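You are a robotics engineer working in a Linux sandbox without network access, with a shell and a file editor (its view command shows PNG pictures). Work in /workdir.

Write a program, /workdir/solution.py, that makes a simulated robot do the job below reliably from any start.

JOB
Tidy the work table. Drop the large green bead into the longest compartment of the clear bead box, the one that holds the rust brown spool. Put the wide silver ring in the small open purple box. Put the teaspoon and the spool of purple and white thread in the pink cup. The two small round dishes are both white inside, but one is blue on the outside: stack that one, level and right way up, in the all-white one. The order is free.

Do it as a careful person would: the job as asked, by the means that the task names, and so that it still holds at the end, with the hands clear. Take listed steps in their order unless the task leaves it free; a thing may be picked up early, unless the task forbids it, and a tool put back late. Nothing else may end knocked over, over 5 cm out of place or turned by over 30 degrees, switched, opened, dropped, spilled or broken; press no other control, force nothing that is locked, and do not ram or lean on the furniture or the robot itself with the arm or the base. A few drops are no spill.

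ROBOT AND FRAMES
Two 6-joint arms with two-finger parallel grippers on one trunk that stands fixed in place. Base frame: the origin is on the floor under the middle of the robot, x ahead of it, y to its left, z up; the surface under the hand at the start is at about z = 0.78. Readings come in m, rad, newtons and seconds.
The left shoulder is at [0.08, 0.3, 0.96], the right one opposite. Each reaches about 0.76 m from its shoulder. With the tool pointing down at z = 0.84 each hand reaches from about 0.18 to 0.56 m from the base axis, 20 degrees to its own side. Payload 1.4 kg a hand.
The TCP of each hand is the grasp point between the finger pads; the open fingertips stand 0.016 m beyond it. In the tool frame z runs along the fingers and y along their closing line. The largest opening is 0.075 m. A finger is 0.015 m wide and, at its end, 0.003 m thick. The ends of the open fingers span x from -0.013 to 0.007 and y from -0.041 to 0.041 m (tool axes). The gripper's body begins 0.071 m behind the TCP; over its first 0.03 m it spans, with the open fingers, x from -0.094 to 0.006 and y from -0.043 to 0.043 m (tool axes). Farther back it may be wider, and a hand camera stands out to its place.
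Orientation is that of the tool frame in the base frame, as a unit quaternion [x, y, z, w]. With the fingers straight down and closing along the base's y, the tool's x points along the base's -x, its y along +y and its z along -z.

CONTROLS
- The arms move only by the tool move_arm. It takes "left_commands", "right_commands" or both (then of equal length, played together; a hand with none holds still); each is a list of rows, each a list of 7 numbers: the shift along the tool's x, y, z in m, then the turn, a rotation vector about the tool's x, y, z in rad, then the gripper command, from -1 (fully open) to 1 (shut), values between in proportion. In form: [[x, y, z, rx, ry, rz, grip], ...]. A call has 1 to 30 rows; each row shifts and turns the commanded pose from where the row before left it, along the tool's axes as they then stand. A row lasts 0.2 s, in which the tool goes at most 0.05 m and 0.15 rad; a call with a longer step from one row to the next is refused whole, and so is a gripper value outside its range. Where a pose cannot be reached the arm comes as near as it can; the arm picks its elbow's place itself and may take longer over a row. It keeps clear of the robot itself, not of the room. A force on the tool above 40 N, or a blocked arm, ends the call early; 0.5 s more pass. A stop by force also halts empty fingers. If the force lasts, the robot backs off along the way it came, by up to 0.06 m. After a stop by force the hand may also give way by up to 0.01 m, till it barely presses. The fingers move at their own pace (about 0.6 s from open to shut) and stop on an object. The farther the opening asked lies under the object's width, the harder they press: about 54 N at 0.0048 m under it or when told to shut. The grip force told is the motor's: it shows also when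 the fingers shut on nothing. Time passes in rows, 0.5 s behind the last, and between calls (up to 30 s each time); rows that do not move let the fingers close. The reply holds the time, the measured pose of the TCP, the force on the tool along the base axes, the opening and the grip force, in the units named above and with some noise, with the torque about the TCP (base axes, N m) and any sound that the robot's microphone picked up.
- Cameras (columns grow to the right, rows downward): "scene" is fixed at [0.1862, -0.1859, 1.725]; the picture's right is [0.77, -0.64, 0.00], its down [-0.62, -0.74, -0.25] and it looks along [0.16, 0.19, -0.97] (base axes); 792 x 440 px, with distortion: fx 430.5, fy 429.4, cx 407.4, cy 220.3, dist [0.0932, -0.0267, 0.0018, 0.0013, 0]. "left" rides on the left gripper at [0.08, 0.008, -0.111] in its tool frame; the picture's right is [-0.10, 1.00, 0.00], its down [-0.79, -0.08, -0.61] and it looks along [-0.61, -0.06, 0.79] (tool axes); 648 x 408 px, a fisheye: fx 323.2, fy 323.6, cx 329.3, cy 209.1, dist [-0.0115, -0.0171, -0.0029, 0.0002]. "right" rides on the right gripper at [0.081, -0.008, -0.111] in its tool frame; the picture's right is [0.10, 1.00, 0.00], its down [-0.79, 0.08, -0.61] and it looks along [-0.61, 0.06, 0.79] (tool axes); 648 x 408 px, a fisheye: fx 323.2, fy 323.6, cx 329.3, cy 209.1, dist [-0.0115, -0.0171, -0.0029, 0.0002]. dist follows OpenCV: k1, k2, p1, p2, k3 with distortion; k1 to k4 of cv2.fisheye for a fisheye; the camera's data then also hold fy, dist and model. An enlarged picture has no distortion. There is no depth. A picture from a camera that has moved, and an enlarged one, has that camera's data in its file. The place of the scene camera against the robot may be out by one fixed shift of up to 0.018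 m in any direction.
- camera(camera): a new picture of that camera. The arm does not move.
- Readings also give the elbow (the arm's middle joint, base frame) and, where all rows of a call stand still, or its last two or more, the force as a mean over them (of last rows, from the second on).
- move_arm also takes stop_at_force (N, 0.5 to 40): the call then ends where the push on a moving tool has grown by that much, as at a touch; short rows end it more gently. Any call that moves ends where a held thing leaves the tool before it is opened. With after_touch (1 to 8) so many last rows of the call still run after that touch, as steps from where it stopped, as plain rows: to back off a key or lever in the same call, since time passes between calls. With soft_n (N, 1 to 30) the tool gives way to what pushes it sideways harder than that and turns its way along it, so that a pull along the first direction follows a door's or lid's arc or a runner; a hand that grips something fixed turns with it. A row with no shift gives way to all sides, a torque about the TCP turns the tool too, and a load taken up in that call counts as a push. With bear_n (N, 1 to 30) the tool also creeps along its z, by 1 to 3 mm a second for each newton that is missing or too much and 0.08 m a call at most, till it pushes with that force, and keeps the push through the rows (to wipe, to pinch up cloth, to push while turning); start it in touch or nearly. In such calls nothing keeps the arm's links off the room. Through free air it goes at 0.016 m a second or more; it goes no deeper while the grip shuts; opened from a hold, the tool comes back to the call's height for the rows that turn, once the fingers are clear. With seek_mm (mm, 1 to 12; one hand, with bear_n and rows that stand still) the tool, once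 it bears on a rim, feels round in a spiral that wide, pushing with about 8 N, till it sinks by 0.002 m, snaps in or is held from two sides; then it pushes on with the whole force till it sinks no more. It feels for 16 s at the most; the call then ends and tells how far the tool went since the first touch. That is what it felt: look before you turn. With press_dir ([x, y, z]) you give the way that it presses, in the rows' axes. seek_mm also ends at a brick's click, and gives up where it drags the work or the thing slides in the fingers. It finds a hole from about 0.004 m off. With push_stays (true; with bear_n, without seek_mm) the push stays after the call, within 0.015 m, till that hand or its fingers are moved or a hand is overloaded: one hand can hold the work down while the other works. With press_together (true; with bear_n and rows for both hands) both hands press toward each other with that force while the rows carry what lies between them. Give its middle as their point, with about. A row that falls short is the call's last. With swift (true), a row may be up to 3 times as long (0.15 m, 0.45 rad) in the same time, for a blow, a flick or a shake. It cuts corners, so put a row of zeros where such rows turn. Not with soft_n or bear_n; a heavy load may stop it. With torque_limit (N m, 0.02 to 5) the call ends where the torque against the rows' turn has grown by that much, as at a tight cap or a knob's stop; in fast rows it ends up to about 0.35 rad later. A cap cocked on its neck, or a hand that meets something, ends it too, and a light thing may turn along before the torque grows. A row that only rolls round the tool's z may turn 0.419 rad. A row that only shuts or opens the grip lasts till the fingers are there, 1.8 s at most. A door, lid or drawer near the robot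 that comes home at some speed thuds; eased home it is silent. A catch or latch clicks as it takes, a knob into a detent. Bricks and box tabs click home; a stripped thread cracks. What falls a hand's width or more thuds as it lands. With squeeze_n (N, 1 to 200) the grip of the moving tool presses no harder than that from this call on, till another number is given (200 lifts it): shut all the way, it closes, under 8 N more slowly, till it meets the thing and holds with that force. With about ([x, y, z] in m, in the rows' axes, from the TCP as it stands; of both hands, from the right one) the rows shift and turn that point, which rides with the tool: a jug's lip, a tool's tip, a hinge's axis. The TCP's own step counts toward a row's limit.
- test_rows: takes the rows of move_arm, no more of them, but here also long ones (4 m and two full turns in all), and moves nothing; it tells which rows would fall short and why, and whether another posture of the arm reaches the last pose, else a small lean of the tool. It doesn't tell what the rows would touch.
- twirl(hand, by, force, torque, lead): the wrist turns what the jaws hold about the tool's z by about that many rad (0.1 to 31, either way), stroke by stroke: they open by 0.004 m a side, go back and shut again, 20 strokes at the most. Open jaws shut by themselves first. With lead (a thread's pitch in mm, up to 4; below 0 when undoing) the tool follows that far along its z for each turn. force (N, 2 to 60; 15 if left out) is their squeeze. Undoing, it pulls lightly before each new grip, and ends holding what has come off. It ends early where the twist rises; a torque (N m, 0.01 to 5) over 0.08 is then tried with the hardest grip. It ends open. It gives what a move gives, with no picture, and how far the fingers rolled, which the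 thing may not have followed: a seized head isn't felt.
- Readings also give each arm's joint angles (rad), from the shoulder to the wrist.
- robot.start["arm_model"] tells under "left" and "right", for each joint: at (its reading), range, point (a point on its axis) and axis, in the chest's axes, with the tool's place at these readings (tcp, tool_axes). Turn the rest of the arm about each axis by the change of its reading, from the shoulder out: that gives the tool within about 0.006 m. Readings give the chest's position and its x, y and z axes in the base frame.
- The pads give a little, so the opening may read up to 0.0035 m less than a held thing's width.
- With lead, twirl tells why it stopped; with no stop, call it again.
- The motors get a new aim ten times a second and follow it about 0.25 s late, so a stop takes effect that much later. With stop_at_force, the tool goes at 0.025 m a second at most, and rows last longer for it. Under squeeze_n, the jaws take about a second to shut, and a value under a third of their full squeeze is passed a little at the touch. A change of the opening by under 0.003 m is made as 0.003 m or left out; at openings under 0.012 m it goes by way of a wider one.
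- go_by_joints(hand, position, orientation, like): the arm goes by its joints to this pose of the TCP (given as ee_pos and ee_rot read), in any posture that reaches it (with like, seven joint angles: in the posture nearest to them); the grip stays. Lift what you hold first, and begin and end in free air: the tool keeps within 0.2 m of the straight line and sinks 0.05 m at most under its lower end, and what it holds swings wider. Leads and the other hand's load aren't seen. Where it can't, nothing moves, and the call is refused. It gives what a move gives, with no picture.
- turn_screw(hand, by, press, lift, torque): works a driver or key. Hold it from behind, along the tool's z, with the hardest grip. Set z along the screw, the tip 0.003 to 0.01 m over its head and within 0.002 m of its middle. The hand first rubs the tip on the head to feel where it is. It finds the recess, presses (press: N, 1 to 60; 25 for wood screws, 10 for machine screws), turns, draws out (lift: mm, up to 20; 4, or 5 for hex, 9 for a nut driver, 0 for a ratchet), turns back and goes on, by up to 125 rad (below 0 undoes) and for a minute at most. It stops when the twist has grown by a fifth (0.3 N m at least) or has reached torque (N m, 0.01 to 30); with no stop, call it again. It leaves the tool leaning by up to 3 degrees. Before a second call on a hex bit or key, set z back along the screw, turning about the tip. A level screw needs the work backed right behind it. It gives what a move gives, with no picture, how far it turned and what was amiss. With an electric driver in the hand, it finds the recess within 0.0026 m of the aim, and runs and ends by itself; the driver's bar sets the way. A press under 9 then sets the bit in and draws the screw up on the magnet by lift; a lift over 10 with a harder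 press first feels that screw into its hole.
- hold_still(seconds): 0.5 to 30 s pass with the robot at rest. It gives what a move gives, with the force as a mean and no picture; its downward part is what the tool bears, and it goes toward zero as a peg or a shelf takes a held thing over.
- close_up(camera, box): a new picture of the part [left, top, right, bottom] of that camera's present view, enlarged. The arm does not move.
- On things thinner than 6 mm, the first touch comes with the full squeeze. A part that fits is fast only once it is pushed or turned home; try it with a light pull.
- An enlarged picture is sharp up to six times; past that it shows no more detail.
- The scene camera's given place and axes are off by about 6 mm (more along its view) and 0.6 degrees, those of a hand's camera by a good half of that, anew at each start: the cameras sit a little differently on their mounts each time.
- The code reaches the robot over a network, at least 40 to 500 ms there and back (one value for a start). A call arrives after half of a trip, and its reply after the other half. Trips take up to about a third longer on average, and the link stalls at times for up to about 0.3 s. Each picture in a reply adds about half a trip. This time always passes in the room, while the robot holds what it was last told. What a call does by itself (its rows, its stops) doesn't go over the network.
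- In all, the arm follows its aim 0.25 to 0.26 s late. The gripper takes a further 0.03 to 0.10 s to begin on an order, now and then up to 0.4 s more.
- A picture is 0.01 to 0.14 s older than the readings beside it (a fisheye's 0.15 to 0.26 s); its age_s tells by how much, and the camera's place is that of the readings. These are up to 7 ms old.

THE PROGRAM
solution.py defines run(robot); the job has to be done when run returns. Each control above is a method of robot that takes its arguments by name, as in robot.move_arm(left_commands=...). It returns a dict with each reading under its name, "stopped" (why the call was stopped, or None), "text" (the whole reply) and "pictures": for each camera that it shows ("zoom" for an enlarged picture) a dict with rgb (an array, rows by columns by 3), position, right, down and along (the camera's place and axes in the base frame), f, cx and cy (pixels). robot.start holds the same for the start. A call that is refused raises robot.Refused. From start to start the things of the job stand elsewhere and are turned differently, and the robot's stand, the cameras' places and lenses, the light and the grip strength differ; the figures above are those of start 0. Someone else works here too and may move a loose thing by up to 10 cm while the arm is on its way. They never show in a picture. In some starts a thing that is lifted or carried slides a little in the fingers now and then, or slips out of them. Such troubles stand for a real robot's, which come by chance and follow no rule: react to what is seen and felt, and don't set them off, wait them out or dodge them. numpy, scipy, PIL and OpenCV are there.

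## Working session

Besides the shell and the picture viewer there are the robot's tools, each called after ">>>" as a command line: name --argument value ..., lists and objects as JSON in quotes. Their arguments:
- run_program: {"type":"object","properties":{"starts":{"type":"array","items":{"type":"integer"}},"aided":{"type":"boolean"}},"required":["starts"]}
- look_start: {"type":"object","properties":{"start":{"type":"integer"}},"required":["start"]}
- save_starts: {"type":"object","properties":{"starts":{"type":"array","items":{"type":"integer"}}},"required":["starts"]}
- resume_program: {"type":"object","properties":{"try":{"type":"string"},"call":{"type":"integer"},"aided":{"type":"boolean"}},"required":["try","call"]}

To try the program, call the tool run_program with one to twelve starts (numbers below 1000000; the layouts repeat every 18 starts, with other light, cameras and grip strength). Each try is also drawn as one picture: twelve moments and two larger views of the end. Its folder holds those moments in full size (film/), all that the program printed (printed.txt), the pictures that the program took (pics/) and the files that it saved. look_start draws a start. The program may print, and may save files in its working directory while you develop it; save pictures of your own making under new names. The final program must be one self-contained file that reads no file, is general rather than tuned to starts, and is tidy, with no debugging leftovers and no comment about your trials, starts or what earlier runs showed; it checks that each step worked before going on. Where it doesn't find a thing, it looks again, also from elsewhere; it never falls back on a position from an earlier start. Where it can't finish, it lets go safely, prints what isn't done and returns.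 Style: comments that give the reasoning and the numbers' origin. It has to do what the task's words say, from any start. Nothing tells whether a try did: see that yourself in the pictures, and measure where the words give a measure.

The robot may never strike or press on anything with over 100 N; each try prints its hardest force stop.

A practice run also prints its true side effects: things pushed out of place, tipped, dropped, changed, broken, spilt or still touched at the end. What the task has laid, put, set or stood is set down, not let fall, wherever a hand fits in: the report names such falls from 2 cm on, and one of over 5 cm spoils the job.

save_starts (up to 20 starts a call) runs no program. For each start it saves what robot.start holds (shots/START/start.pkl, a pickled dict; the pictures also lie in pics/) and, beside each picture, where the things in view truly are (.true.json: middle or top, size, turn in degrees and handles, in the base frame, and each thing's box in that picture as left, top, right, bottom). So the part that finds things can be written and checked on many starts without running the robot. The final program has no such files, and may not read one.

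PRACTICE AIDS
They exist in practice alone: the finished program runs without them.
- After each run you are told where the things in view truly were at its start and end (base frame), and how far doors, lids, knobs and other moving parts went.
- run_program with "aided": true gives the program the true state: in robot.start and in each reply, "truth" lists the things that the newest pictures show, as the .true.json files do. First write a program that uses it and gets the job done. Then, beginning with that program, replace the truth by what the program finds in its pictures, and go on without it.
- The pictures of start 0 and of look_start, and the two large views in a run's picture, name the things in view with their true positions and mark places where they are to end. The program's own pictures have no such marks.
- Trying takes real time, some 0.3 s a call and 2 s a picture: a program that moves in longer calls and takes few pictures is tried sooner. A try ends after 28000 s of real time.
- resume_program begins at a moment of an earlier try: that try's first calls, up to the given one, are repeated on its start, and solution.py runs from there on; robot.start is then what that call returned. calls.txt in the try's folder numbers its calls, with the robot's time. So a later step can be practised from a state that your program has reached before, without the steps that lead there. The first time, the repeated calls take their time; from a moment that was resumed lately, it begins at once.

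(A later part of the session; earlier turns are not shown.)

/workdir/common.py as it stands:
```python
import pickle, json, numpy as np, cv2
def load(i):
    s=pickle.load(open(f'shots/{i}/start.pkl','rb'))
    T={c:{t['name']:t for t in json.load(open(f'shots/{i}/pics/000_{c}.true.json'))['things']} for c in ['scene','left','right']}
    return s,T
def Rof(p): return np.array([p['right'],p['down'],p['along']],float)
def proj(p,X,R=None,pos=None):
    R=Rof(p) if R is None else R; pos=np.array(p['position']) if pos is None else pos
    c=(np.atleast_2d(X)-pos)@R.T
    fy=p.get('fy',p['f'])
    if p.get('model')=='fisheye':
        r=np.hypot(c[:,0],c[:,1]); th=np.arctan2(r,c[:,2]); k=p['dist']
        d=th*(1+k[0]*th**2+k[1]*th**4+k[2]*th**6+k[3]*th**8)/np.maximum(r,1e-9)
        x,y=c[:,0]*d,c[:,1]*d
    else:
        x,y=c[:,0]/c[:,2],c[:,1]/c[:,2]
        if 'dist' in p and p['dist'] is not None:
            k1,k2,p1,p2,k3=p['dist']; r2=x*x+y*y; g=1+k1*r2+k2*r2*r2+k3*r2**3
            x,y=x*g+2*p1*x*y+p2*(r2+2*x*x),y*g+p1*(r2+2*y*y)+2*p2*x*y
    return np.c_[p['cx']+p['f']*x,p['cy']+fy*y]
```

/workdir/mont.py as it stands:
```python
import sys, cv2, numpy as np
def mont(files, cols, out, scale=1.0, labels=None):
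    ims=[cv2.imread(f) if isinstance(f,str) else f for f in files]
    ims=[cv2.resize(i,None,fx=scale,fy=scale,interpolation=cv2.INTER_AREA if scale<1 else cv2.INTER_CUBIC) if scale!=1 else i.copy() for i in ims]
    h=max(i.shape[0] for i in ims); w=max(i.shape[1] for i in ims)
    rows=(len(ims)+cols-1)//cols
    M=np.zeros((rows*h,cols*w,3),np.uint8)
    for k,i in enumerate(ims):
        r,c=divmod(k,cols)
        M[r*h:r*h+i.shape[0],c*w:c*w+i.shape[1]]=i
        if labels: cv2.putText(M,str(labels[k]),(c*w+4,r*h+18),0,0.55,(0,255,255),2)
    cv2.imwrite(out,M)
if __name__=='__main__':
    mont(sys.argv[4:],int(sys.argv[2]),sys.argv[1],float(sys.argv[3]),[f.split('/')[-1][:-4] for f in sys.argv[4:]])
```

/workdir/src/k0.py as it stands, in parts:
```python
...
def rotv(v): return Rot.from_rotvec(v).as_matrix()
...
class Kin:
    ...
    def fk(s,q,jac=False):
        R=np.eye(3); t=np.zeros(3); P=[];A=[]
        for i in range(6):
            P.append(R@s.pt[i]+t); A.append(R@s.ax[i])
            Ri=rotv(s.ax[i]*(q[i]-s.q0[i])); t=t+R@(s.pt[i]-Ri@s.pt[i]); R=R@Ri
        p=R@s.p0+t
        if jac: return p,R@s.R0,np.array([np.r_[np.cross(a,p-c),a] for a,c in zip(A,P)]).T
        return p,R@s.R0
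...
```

View /workdir/v/a.png

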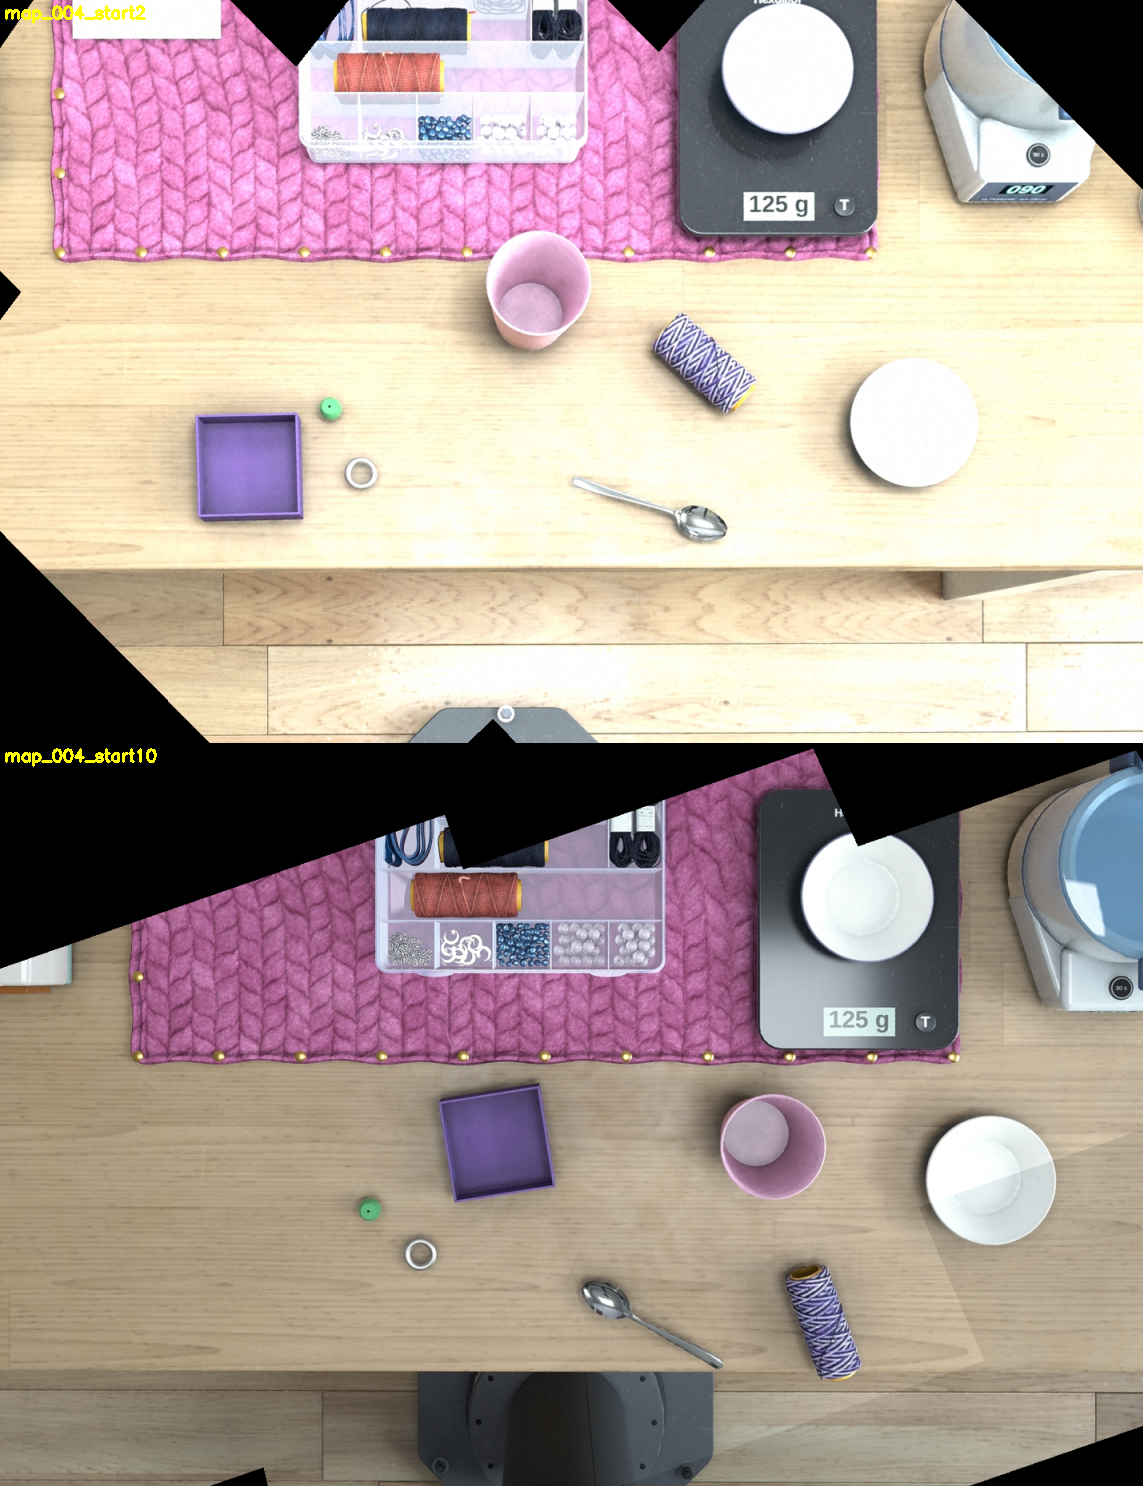

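>>> save_starts --starts '[18,19,20,21,22,23,24,25,26,27,28,29,30,31,32,33,34,35,36,37]'

```text
shots/18: start.pkl, pics/000_scene.true.json, pics/000_right.true.json, pics/000_left.true.json
shots/19: start.pkl, pics/000_scene.true.json, pics/000_right.true.json, pics/000_left.true.json
shots/20: start.pkl, pics/000_scene.true.json, pics/000_right.true.json, pics/000_left.true.json
shots/21: start.pkl, pics/000_scene.true.json, pics/000_right.true.json, pics/000_left.true.json
shots/22: start.pkl, pics/000_scene.true.json, pics/000_right.true.json, pics/000_left.true.json
shots/23: start.pkl, pics/000_scene.true.json, pics/000_right.true.json, pics/000_left.true.json
shots/24: start.pkl, pics/000_scene.true.json, pics/000_right.true.json, pics/000_left.true.json
shots/25: start.pkl, pics/000_scene.true.json, pics/000_right.true.json, pics/000_left.true.json
shots/26: start.pkl, pics/000_scene.true.json, pics/000_right.true.json, pics/000_left.true.json
shots/27: start.pkl, pics/000_scene.true.json, pics/000_right.true.json, pics/000_left.true.json
shots/28: start.pkl, pics/000_scene.true.json, pics/000_right.true.json, pics/000_left.true.json
shots/29: start.pkl, pics/000_scene.true.json, pics/000_right.true.json, pics/000_left.true.json
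shots/30: start.pkl, pics/000_scene.true.json, pics/000_right.true.json, pics/000_left.true.json
shots/31: start.pkl, pics/000_scene.true.json, pics/000_right.true.json, pics/000_left.true.json
shots/32: start.pkl, pics/000_scene.true.json, pics/000_right.true.json, pics/000_left.true.json
shots/33: start.pkl, pics/000_scene.true.json, pics/000_right.true.json, pics/000_left.true.json
shots/34: start.pkl, pics/000_scene.true.json, pics/000_right.true.json, pics/000_left.true.json
shots/35: start.pkl, pics/000_scene.true.json, pics/000_right.true.json, pics/000_left.true.json
shots/36: start.pkl, pics/000_scene.true.json, pics/000_right.true.json, pics/000_left.true.json
shots/37: start.pkl, pics/000_scene.true.json, pics/000_right.true.json, pics/000_left.true.json
```

>>> save_starts --starts '[38,39,40,41,42,43,44,45,46,47,48,49,50,51,52,53,54,55,56,57]'

```text
shots/38: start.pkl, pics/000_scene.true.json, pics/000_right.true.json, pics/000_left.true.json
shots/39: start.pkl, pics/000_scene.true.json, pics/000_right.true.json, pics/000_left.true.json
shots/40: start.pkl, pics/000_scene.true.json, pics/000_right.true.json, pics/000_left.true.json
shots/41: start.pkl, pics/000_scene.true.json, pics/000_right.true.json, pics/000_left.true.json
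shots/42: start.pkl, pics/000_scene.true.json, pics/000_right.true.json, pics/000_left.true.json
shots/43: start.pkl, pics/000_scene.true.json, pics/000_right.true.json, pics/000_left.true.json
shots/44: start.pkl, pics/000_scene.true.json, pics/000_right.true.json, pics/000_left.true.json
shots/45: start.pkl, pics/000_scene.true.json, pics/000_right.true.json, pics/000_left.true.json
shots/46: start.pkl, pics/000_scene.true.json, pics/000_right.true.json, pics/000_left.true.json
shots/47: start.pkl, pics/000_scene.true.json, pics/000_right.true.json, pics/000_left.true.json
shots/48: start.pkl, pics/000_scene.true.json, pics/000_right.true.json, pics/000_left.true.json
shots/49: start.pkl, pics/000_scene.true.json, pics/000_right.true.json, pics/000_left.true.json
shots/50: start.pkl, pics/000_scene.true.json, pics/000_right.true.json, pics/000_left.true.json
shots/51: start.pkl, pics/000_scene.true.json, pics/000_right.true.json, pics/000_left.true.json
shots/52: start.pkl, pics/000_scene.true.json, pics/000_right.true.json, pics/000_left.true.json
shots/53: start.pkl, pics/000_scene.true.json, pics/000_right.true.json, pics/000_left.true.json
shots/54: start.pkl, pics/000_scene.true.json, pics/000_right.true.json, pics/000_left.true.json
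shots/55: start.pkl, pics/000_scene.true.json, pics/000_right.true.json, pics/000_left.true.json
shots/56: start.pkl, pics/000_scene.true.json, pics/000_right.true.json, pics/000_left.true.json
shots/57: start.pkl, pics/000_scene.true.json, pics/000_right.true.json, pics/000_left.true.json
```

```bash
cd /workdir; python3 - <<'E'
from common import *
from mont import mont
import numpy as np
ims=[];lab=[]
for i in range(18,58):
    s,T=load(i); s0,T0=load(i%18)
    p=s['pictures']['scene']
    d=[np.abs(np.array(T['scene'][n]['centre'])-T0['scene'][n]['centre']).max() for n in ['weighing cup','bead spoon'] if n in T['scene'] and n in T0['scene']]
    if i<24: print(i,p['position'],s0['pictures']['scene']['position'],p['f'],d,s['left_ee_pos'],s['pictures']['left']['f'])
    ims.append(p['rgb'][...,::-1]); lab.append(i)
mont(ims,5,'v/a.png',0.42,lab)
P=np.array([load(i)[0]['pictures']['scene']['position'] for i in range(58)]); print(P.min(0),P.max(0))
print([ (i,load(i)[0]['left_ee_pos'],load(i)[0]['right_ee_pos']) for i in range(58) if abs(load(i)[0]['left_ee_pos'][1]-0.3)>0.02 or abs(load(i)[0]['right_ee_pos'][1]+0.3)>0.02])
E
cat > calfit.py <<'E'
import re,sys,pickle,subprocess,numpy as np
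from scipy.spatial.transform import Rotation as Rot
from scipy.optimize import least_squares
exec(open('src/k0.py').read())
for st,txt in ((15,'v/r15.txt'),(10,'v/r10.txt')):
    L=[l for l in pickle.load(open(f'runs/004_start{st}/log.pkl','rb')) if l[1]!='scene']
    s0=pickle.load(open(f'shots/{st}/start.pkl','rb'))
    lines=open(txt).read().strip().split('\n'); D=[]
    assert len(lines)==len(L)
    for l,t in zip(L,lines):
        v=[np.array(x.split(),float) for x in re.findall(r'\[(.*?)\]',t)]; n=int(t.split()[-2])
        if n>45: D.append((l[1],l[0],np.array(l[3][l[1]+'_joint angles'])[[0,1,3,4,5,6]],np.radians(v[0]),v[2]/1000))
    K={a:Kin(s0['arm_model'][a],np.array(s0['chest position'])) for a in ('left','right')}
    def res(x,full=False):
        o=[]
        for a,tag,q,r,p in D:
            k=0 if a=='left' else 9
            p0,R0=K[a].fk(q); p1,R1=K[a].fk(q+x[k:k+6]); p1=p1+R1@x[k+6:k+9]
            W=rotv(x[18:21]); p1=W@(p1-[0.45,0,0.78])+[0.45,0,0.78]+x[21:24]; R1=W@R1
            o.append(np.r_[np.degrees(Rot.from_matrix(R1@R0.T).as_rotvec()-r)/0.4,(p1-p0-p)*1000/1.5])
        if full: return np.array(o)*[.4,.4,.4,1.5,1.5,1.5]
        return np.r_[np.ravel(o),x/np.r_[[.06]*6,[.003]*3,[.06]*6,[.003]*3,[.01]*3,[.015,.015,.005]]]
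    s=least_squares(res,np.zeros(24),x_scale=0.01); x=s.x
    print(st,'L',np.degrees(x[:6]).round(1),(x[6:9]*1e3).round(1),'R',np.degrees(x[9:15]).round(1),(x[15:18]*1e3).round(1),'map',np.degrees(x[18:21]).round(1),(x[21:]*1e3).round(1))
    r=res(x,True); print(' rms',np.sqrt((r**2).mean(0)).round(2),'max',np.abs(r).max(0).round(1))
E
python3 calfit.py
```

```text
18 [ 0.1506 -0.1556  1.723 ] [ 0.1862 -0.1859  1.725 ] 433.1 [np.float64(0.0), np.float64(0.0)] [0.3969, 0.3001, 0.8846] 323.2
19 [ 0.1835 -0.1926  1.7381] [ 0.1923 -0.0515  1.7605] 488.3 [np.float64(0.0), np.float64(0.0)] [0.3976, 0.3034, 0.8857] 323.2
20 [ 0.6663 -0.1249  1.7641] [0.2365 0.1179 1.7436] 380.3 [np.float64(0.0), np.float64(0.0)] [0.3972, 0.3004, 0.8851] 323.2
21 [ 0.2298 -0.3386  2.1196] [ 0.3202 -0.2296  2.1529] 583.0 [np.float64(0.0), np.float64(0.0)] [0.3974, 0.3029, 0.8857] 323.2
22 [0.3406 0.0494 1.7894] [ 0.0834 -0.0492  2.1048] 454.1 [np.float64(0.0), np.float64(0.0)] [0.3972, 0.2996, 0.8852] 323.2
23 [ 0.5309 -0.3648  2.1178] [ 0.5156 -0.0111  1.8204] 546.9 [np.float64(0.0), np.float64(0.0)] [0.3977, 0.298, 0.8854] 323.2
[ 0.0551 -0.5163  1.368 ] [0.9436 0.4972 2.1529]
[(9, [0.3032, 0.5672, 0.891], [0.3979, -0.3029, 0.8873]), (27, [0.3037, 0.5668, 0.8928], [0.3996, -0.2995, 0.8893]), (45, [0.3024, 0.5667, 0.8942], [0.3997, -0.2994, 0.8891])]
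15 L [-1.9  0.9 -1.  -0.9  0.2 -0.6] [ 4.2  2.7 -6. ] R [ 2.6 -0.5  0.3 -6.1  2.2  0.6] [-0.1 -0.7  2.7] map [ 0.1 -0.5 -2.1] [-26.  -12.2   1.5]
 rms [0.19 0.46 0.16 0.84 1.38 1.13] max [0.4 1.  0.3 2.4 2.5 2.8]
10 L [ 0.2  1.6 -1.8 -0.6  1.3  0.7] [ 4.9 -2.5 -1.5] R [-0.5  1.1 -0.7 -1.6 -0.1  0.2] [-5.5 -2.2  5.4] map [-0.3 -0.5  0. ] [-5.7 -6.9  5.6]
 rms [0.23 0.39 0.2  0.86 1.24 0.97] max [0.6 1.2 0.5 2.6 2.9 2.4]
```

View /workdir/v/a.png

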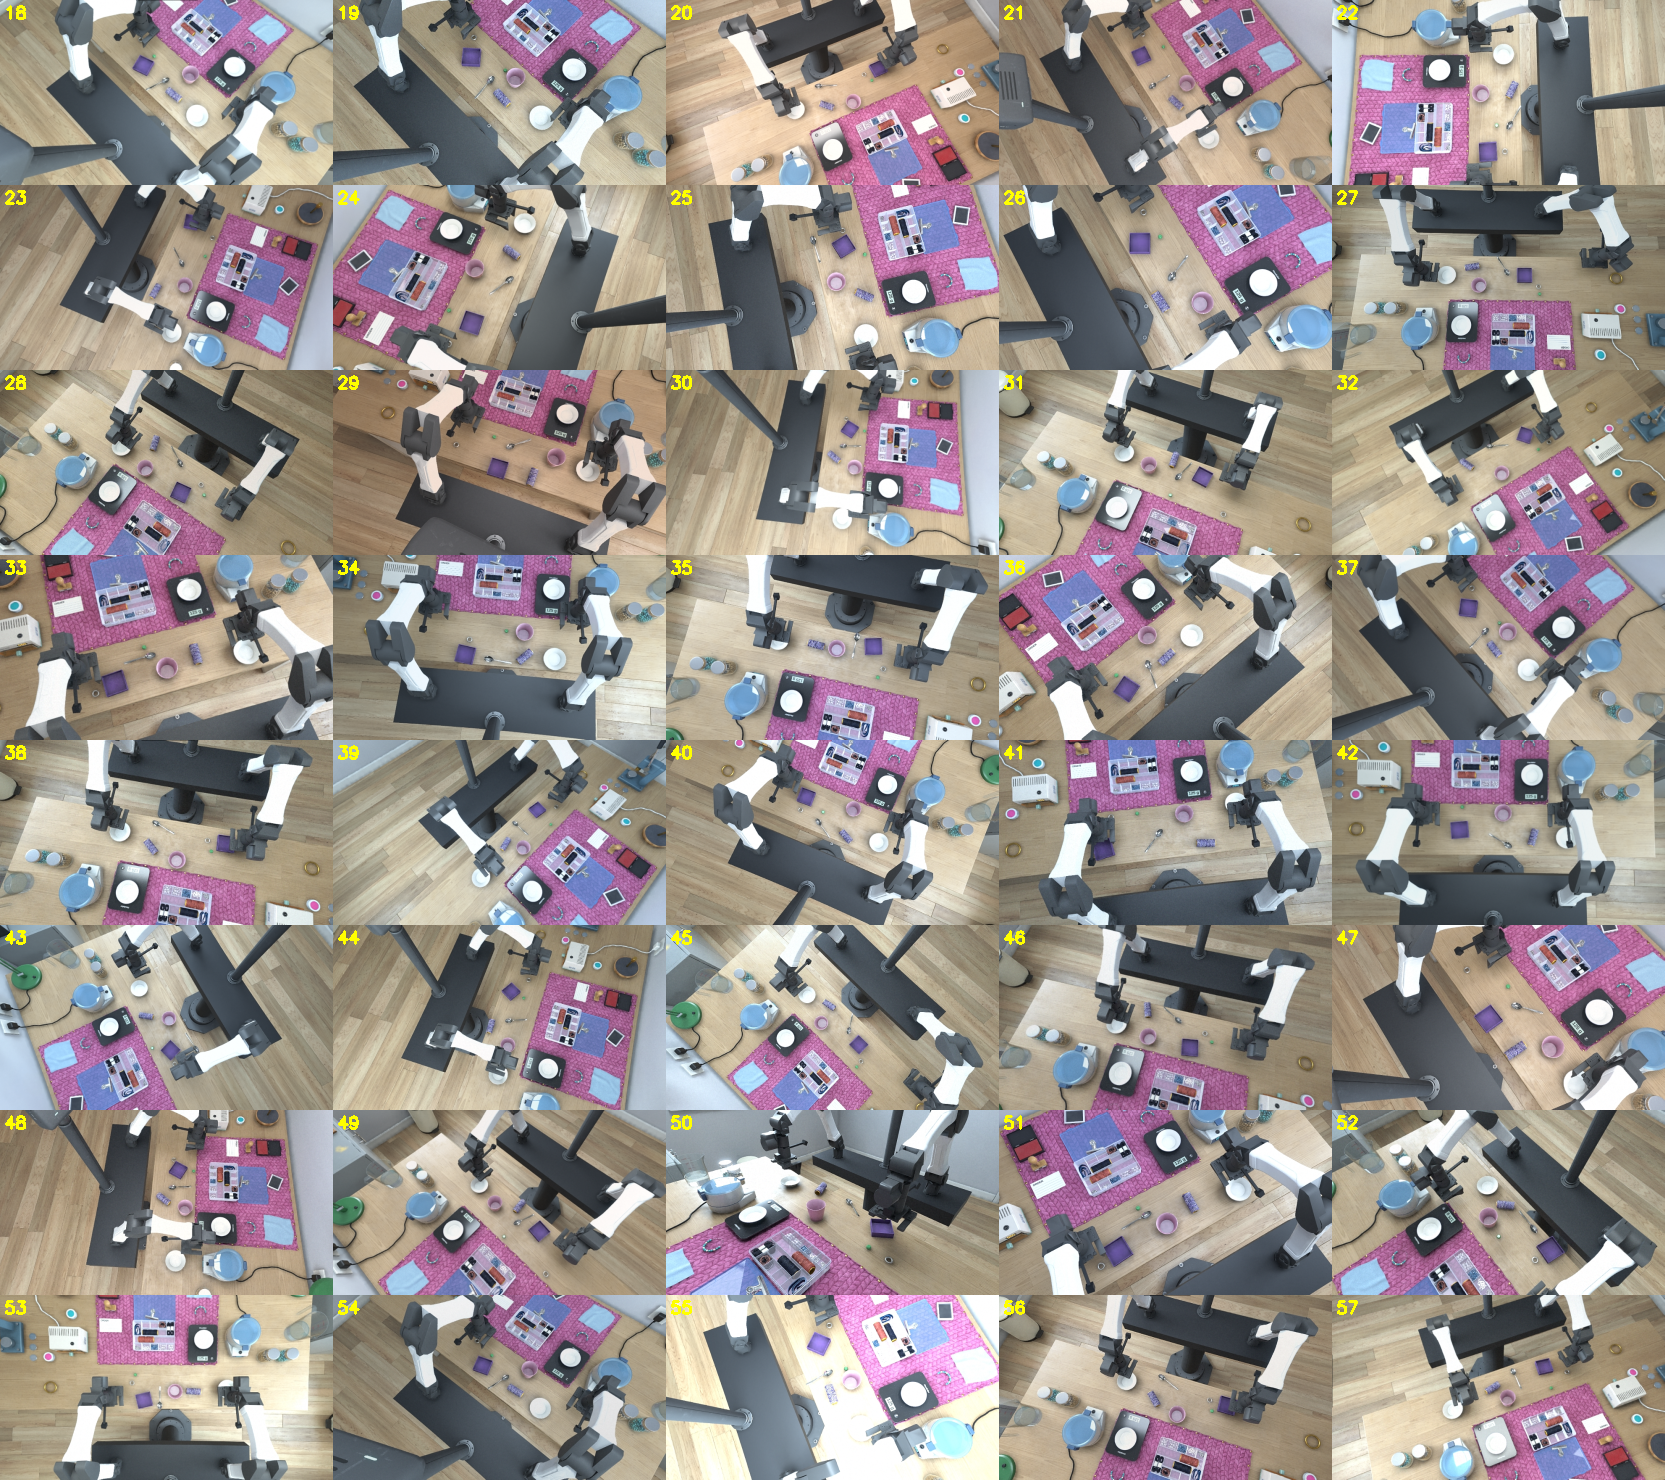

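```bash
cd /workdir; python3 - <<'E'
from common import *
from mont import mont
import numpy as np
S=[]
for i in range(58):
    s,T=load(i)
    for c in ['left','right']:
        im=s['pictures'][c]['rgb']; r=im[20:150,200:450].reshape(-1,3); med=np.median(r,0)
        g=im[20:150,200:450].astype(np.float32).mean(2); nz=np.median(np.abs(g-cv2.medianBlur(g,3)))
        lap=np.abs(cv2.Laplacian(cv2.GaussianBlur(im[150:330].astype(np.float32).mean(2),(0,0),.7),cv2.CV_32F)); 
        S.append((i,c,med,nz,np.percentile(lap,99.5),im))
B=np.array([s[2] for s in S]); 
print('G',np.percentile(B[:,1],[0,5,50,95,100]),'R/G',np.percentile(B[:,0]/B[:,1],[0,5,50,95,100]).round(2),'B/G',np.percentile(B[:,2]/B[:,1],[0,5,50,95,100]).round(2))
pick=[]
for key in [lambda s:s[2][1],lambda s:s[2][0]/s[2][1],lambda s:s[2][2]/s[2][1],lambda s:s[4]]:
    o=sorted(S,key=key); pick+=[o[0],o[-1]]
pick.append(max(S,key=lambda s:s[3]))
mont([s[5][...,::-1] for s in pick],3,'v/a.png',0.85,[f'{s[0]}{s[1]}' for s in pick])
mont([load(i)[0]['pictures']['scene']['rgb'][...,::-1] for i in (50,55)],2,'v/b.png',1.0)
E
```

```text
G [ 74.  106.5 159.  201.  236. ] R/G [0.95 1.03 1.09 1.14 1.24] B/G [0.82 0.83 0.87 1.04 1.58]
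```

View /workdir/v/a.png

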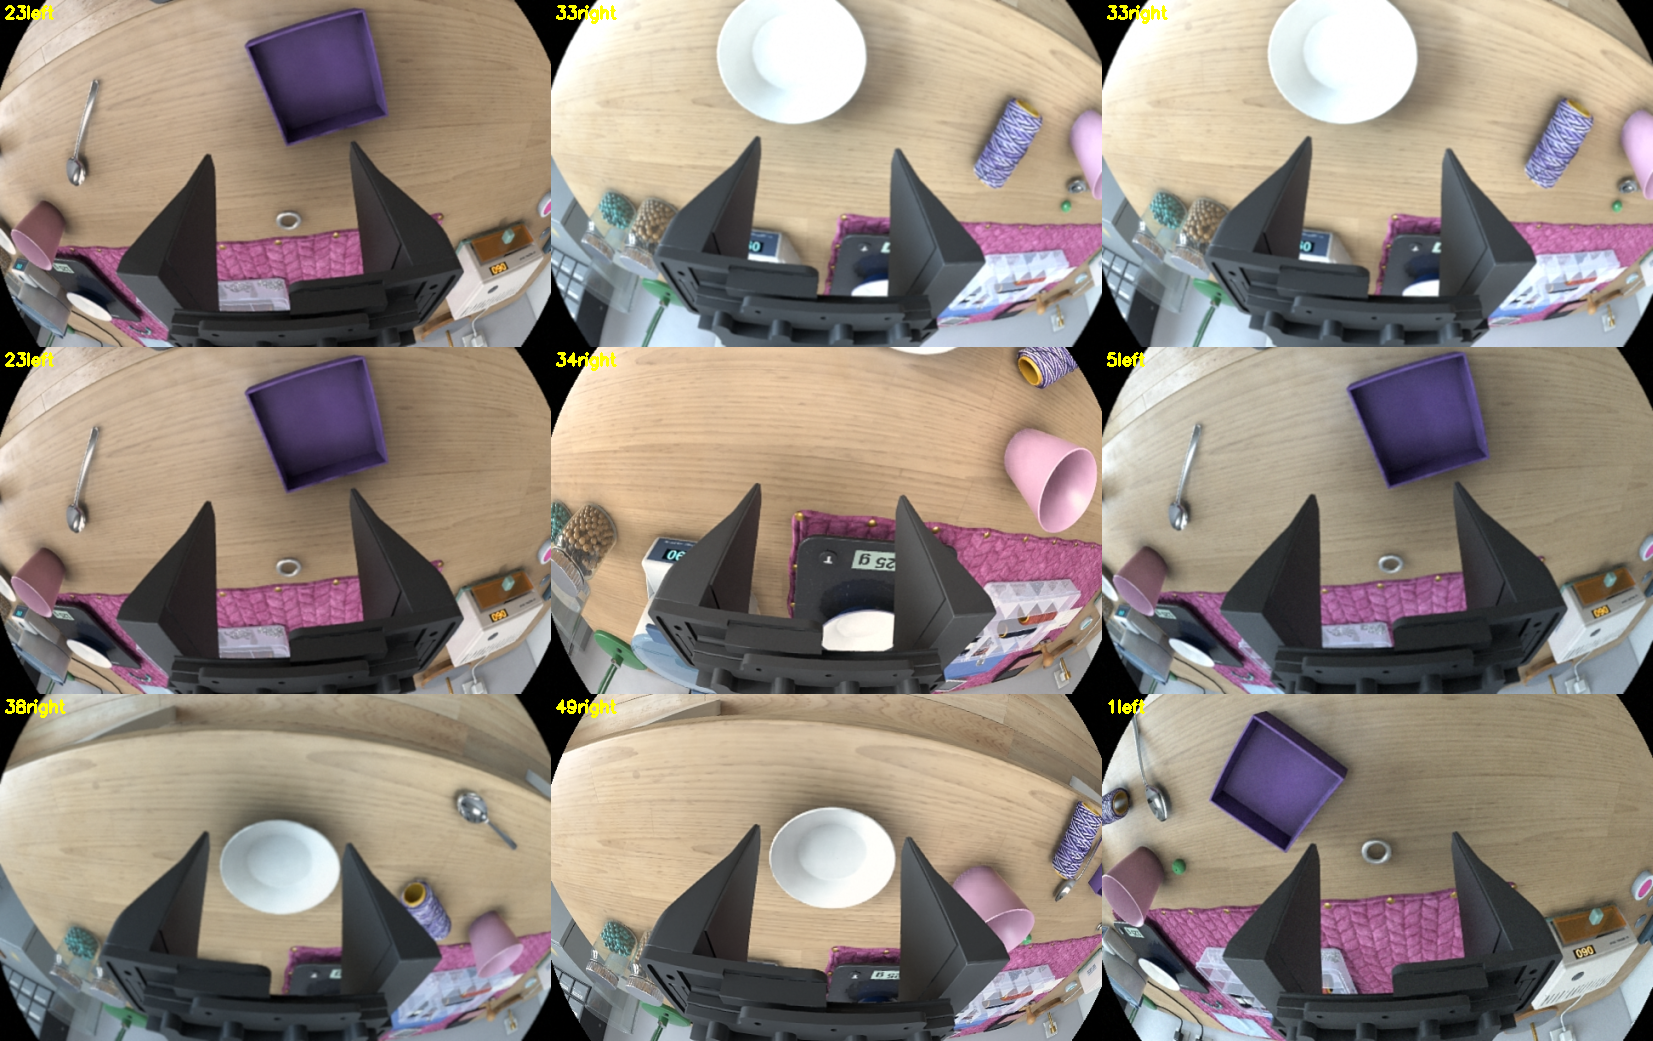

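View /workdir/v/b.png

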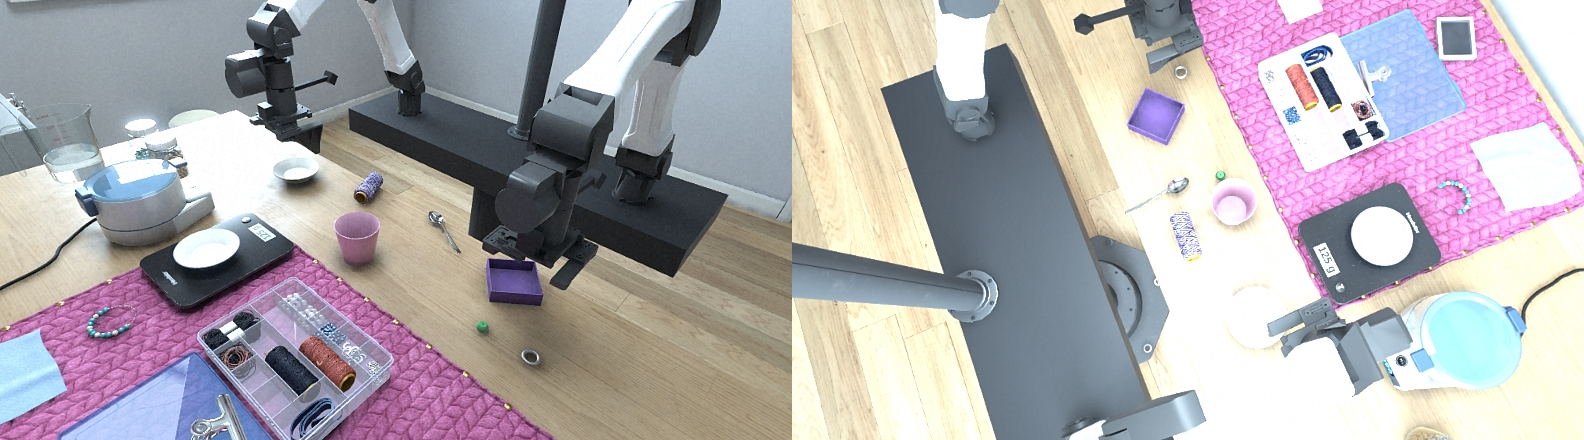

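```bash
cd /workdir
python3 - <<'E'
from common import *
import numpy as np
for c in ['left','right']:
    A=[];M=[]
    for i in range(58):
        s,T=load(i); p=s['pictures'][c]; im=p['rgb'].astype(np.float32)
        R=__import__('scipy.spatial.transform',fromlist=['x']).Rotation.from_quat(s[c+'_ee_rot']).as_matrix()
        M.append(np.r_[R.T@(p['position']-s[c+'_ee_pos']),(Rof(p)@R).ravel()])
        o=[]
        for sg in (-1,1):
            u,v=proj(p,np.array(s[c+'_ee_pos'])+R@[0.006,sg*0.039,0.016])[0]
            u0,v0=int(u)-16,int(v)-20
            g=cv2.resize(im[v0:v0+40,u0:u0+32].max(2),None,fx=4,fy=4,interpolation=cv2.INTER_CUBIC)
            bg=np.median(g[:20]); m=(g<(bg+45)/2).astype(np.uint8)
            n,l,st,_=cv2.connectedComponentsWithStats(m); k=1+np.argmax(st[1:,4]); ys,xs=np.nonzero(l==k); y=ys.min()
            o+=[u0+(xs[ys<y+8].mean()-1.5)/4-u,v0+(y-2)/4-v]
        A.append(o)
    A=np.array(A); ok=np.abs(A-np.median(A,0)).max(1)<8
    print(c,ok.sum(),'mean',A[ok].mean(0).round(2),'sd',A[ok].std(0).round(2),'sep sd',(A[ok][:,2]-A[ok][:,0]).std().round(2),'min',A[ok].min(0).round(1),A[ok].max(0).round(1))
    print(np.mean(M,0).round(4),np.std(M,0).max())
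print({(load(i)[0]['pictures']['left']['f'],load(i)[0]['pictures']['left']['cx']) for i in range(58)})
print(np.array([load(i)[0]['chest position'] for i in range(58)]).std(0), np.array([load(i)[0]['chest axes'] for i in range(58)]).std(0).max())
import pickle
for st in (15,2):
  L=pickle.load(open(f'runs/004_start{st}/log.pkl','rb'))
  for l in L:
    if l[1]=='left':
        im=l[2]['rgb'].reshape(-1,3).astype(float)+1; rg=im[:,0]/im[:,1]; bg=im[:,2]/im[:,1]; m=(rg>1)&(rg<1.3)&(bg<0.95)&(im[:,1]>80)
        print(l[0],np.median(rg[m]).round(3),np.median(bg[m]).round(3),np.median(im[m,1]),end=' | ')
  print()
E
```

```text
left 33 mean [-0.92  1.23  1.72  0.86] sd [3.37 3.49 2.88 3.53] sep sd 4.43 min [-6.4 -5.8 -3.3 -6.3] [5.5 6.2 7.5 6.5]
[ 8.040e-02  7.800e-03 -1.117e-01 -9.770e-02  9.952e-01 -1.000e-04
 -7.870e-01 -7.730e-02 -6.121e-01 -6.092e-01 -5.970e-02  7.908e-01] 0.0013271657240644503
right 38 mean [-1.9  -1.71 -0.22 -1.51] sd [3.34 3.98 3.81 3.78] sep sd 3.95 min [-8.1 -9.1 -6.9 -8.6] [5.  5.9 7.4 5.1]
[ 8.060e-02 -7.800e-03 -1.102e-01  9.780e-02  9.952e-01  2.000e-04
 -7.869e-01  7.750e-02 -6.121e-01 -6.092e-01  5.970e-02  7.908e-01] 0.0011131348336578673
{(323.2, 329.3)}
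[1.00769925e-04 1.05511043e-04 9.80184166e-05] 0.0
down 1.077 0.875 154.0 | -z 1.078 0.874 172.0 | +x 1.077 0.873 151.0 | -x 1.078 0.873 156.0 | +y 1.078 0.873 154.0 | -y 1.078 0.874 165.0 | +z 1.076 0.875 163.0 | rollA 1.076 0.877 159.0 | tilt25 1.075 0.881 161.0 | fwd30 1.07 0.891 167.0 | dishA 1.056 0.911 157.0 | dishB 1.085 0.863 147.0 | down 1.077 0.875 147.0 | 
down 1.105 0.831 162.0 | -z 1.106 0.831 156.0 | +x 1.107 0.829 161.0 | -x 1.106 0.831 155.0 | +y 1.106 0.83 165.0 | -y 1.105 0.832 171.0 | +z 1.106 0.83 150.0 | rollA 1.109 0.822 152.0 | rollB 1.093 0.848 155.0 | tilt25 1.103 0.835 173.0 | fwd30 1.106 0.84 163.0 | dishA 1.088 0.859 161.0 | dishB 1.114 0.814 150.0 | down 1.106 0.831 157.0 | 
```

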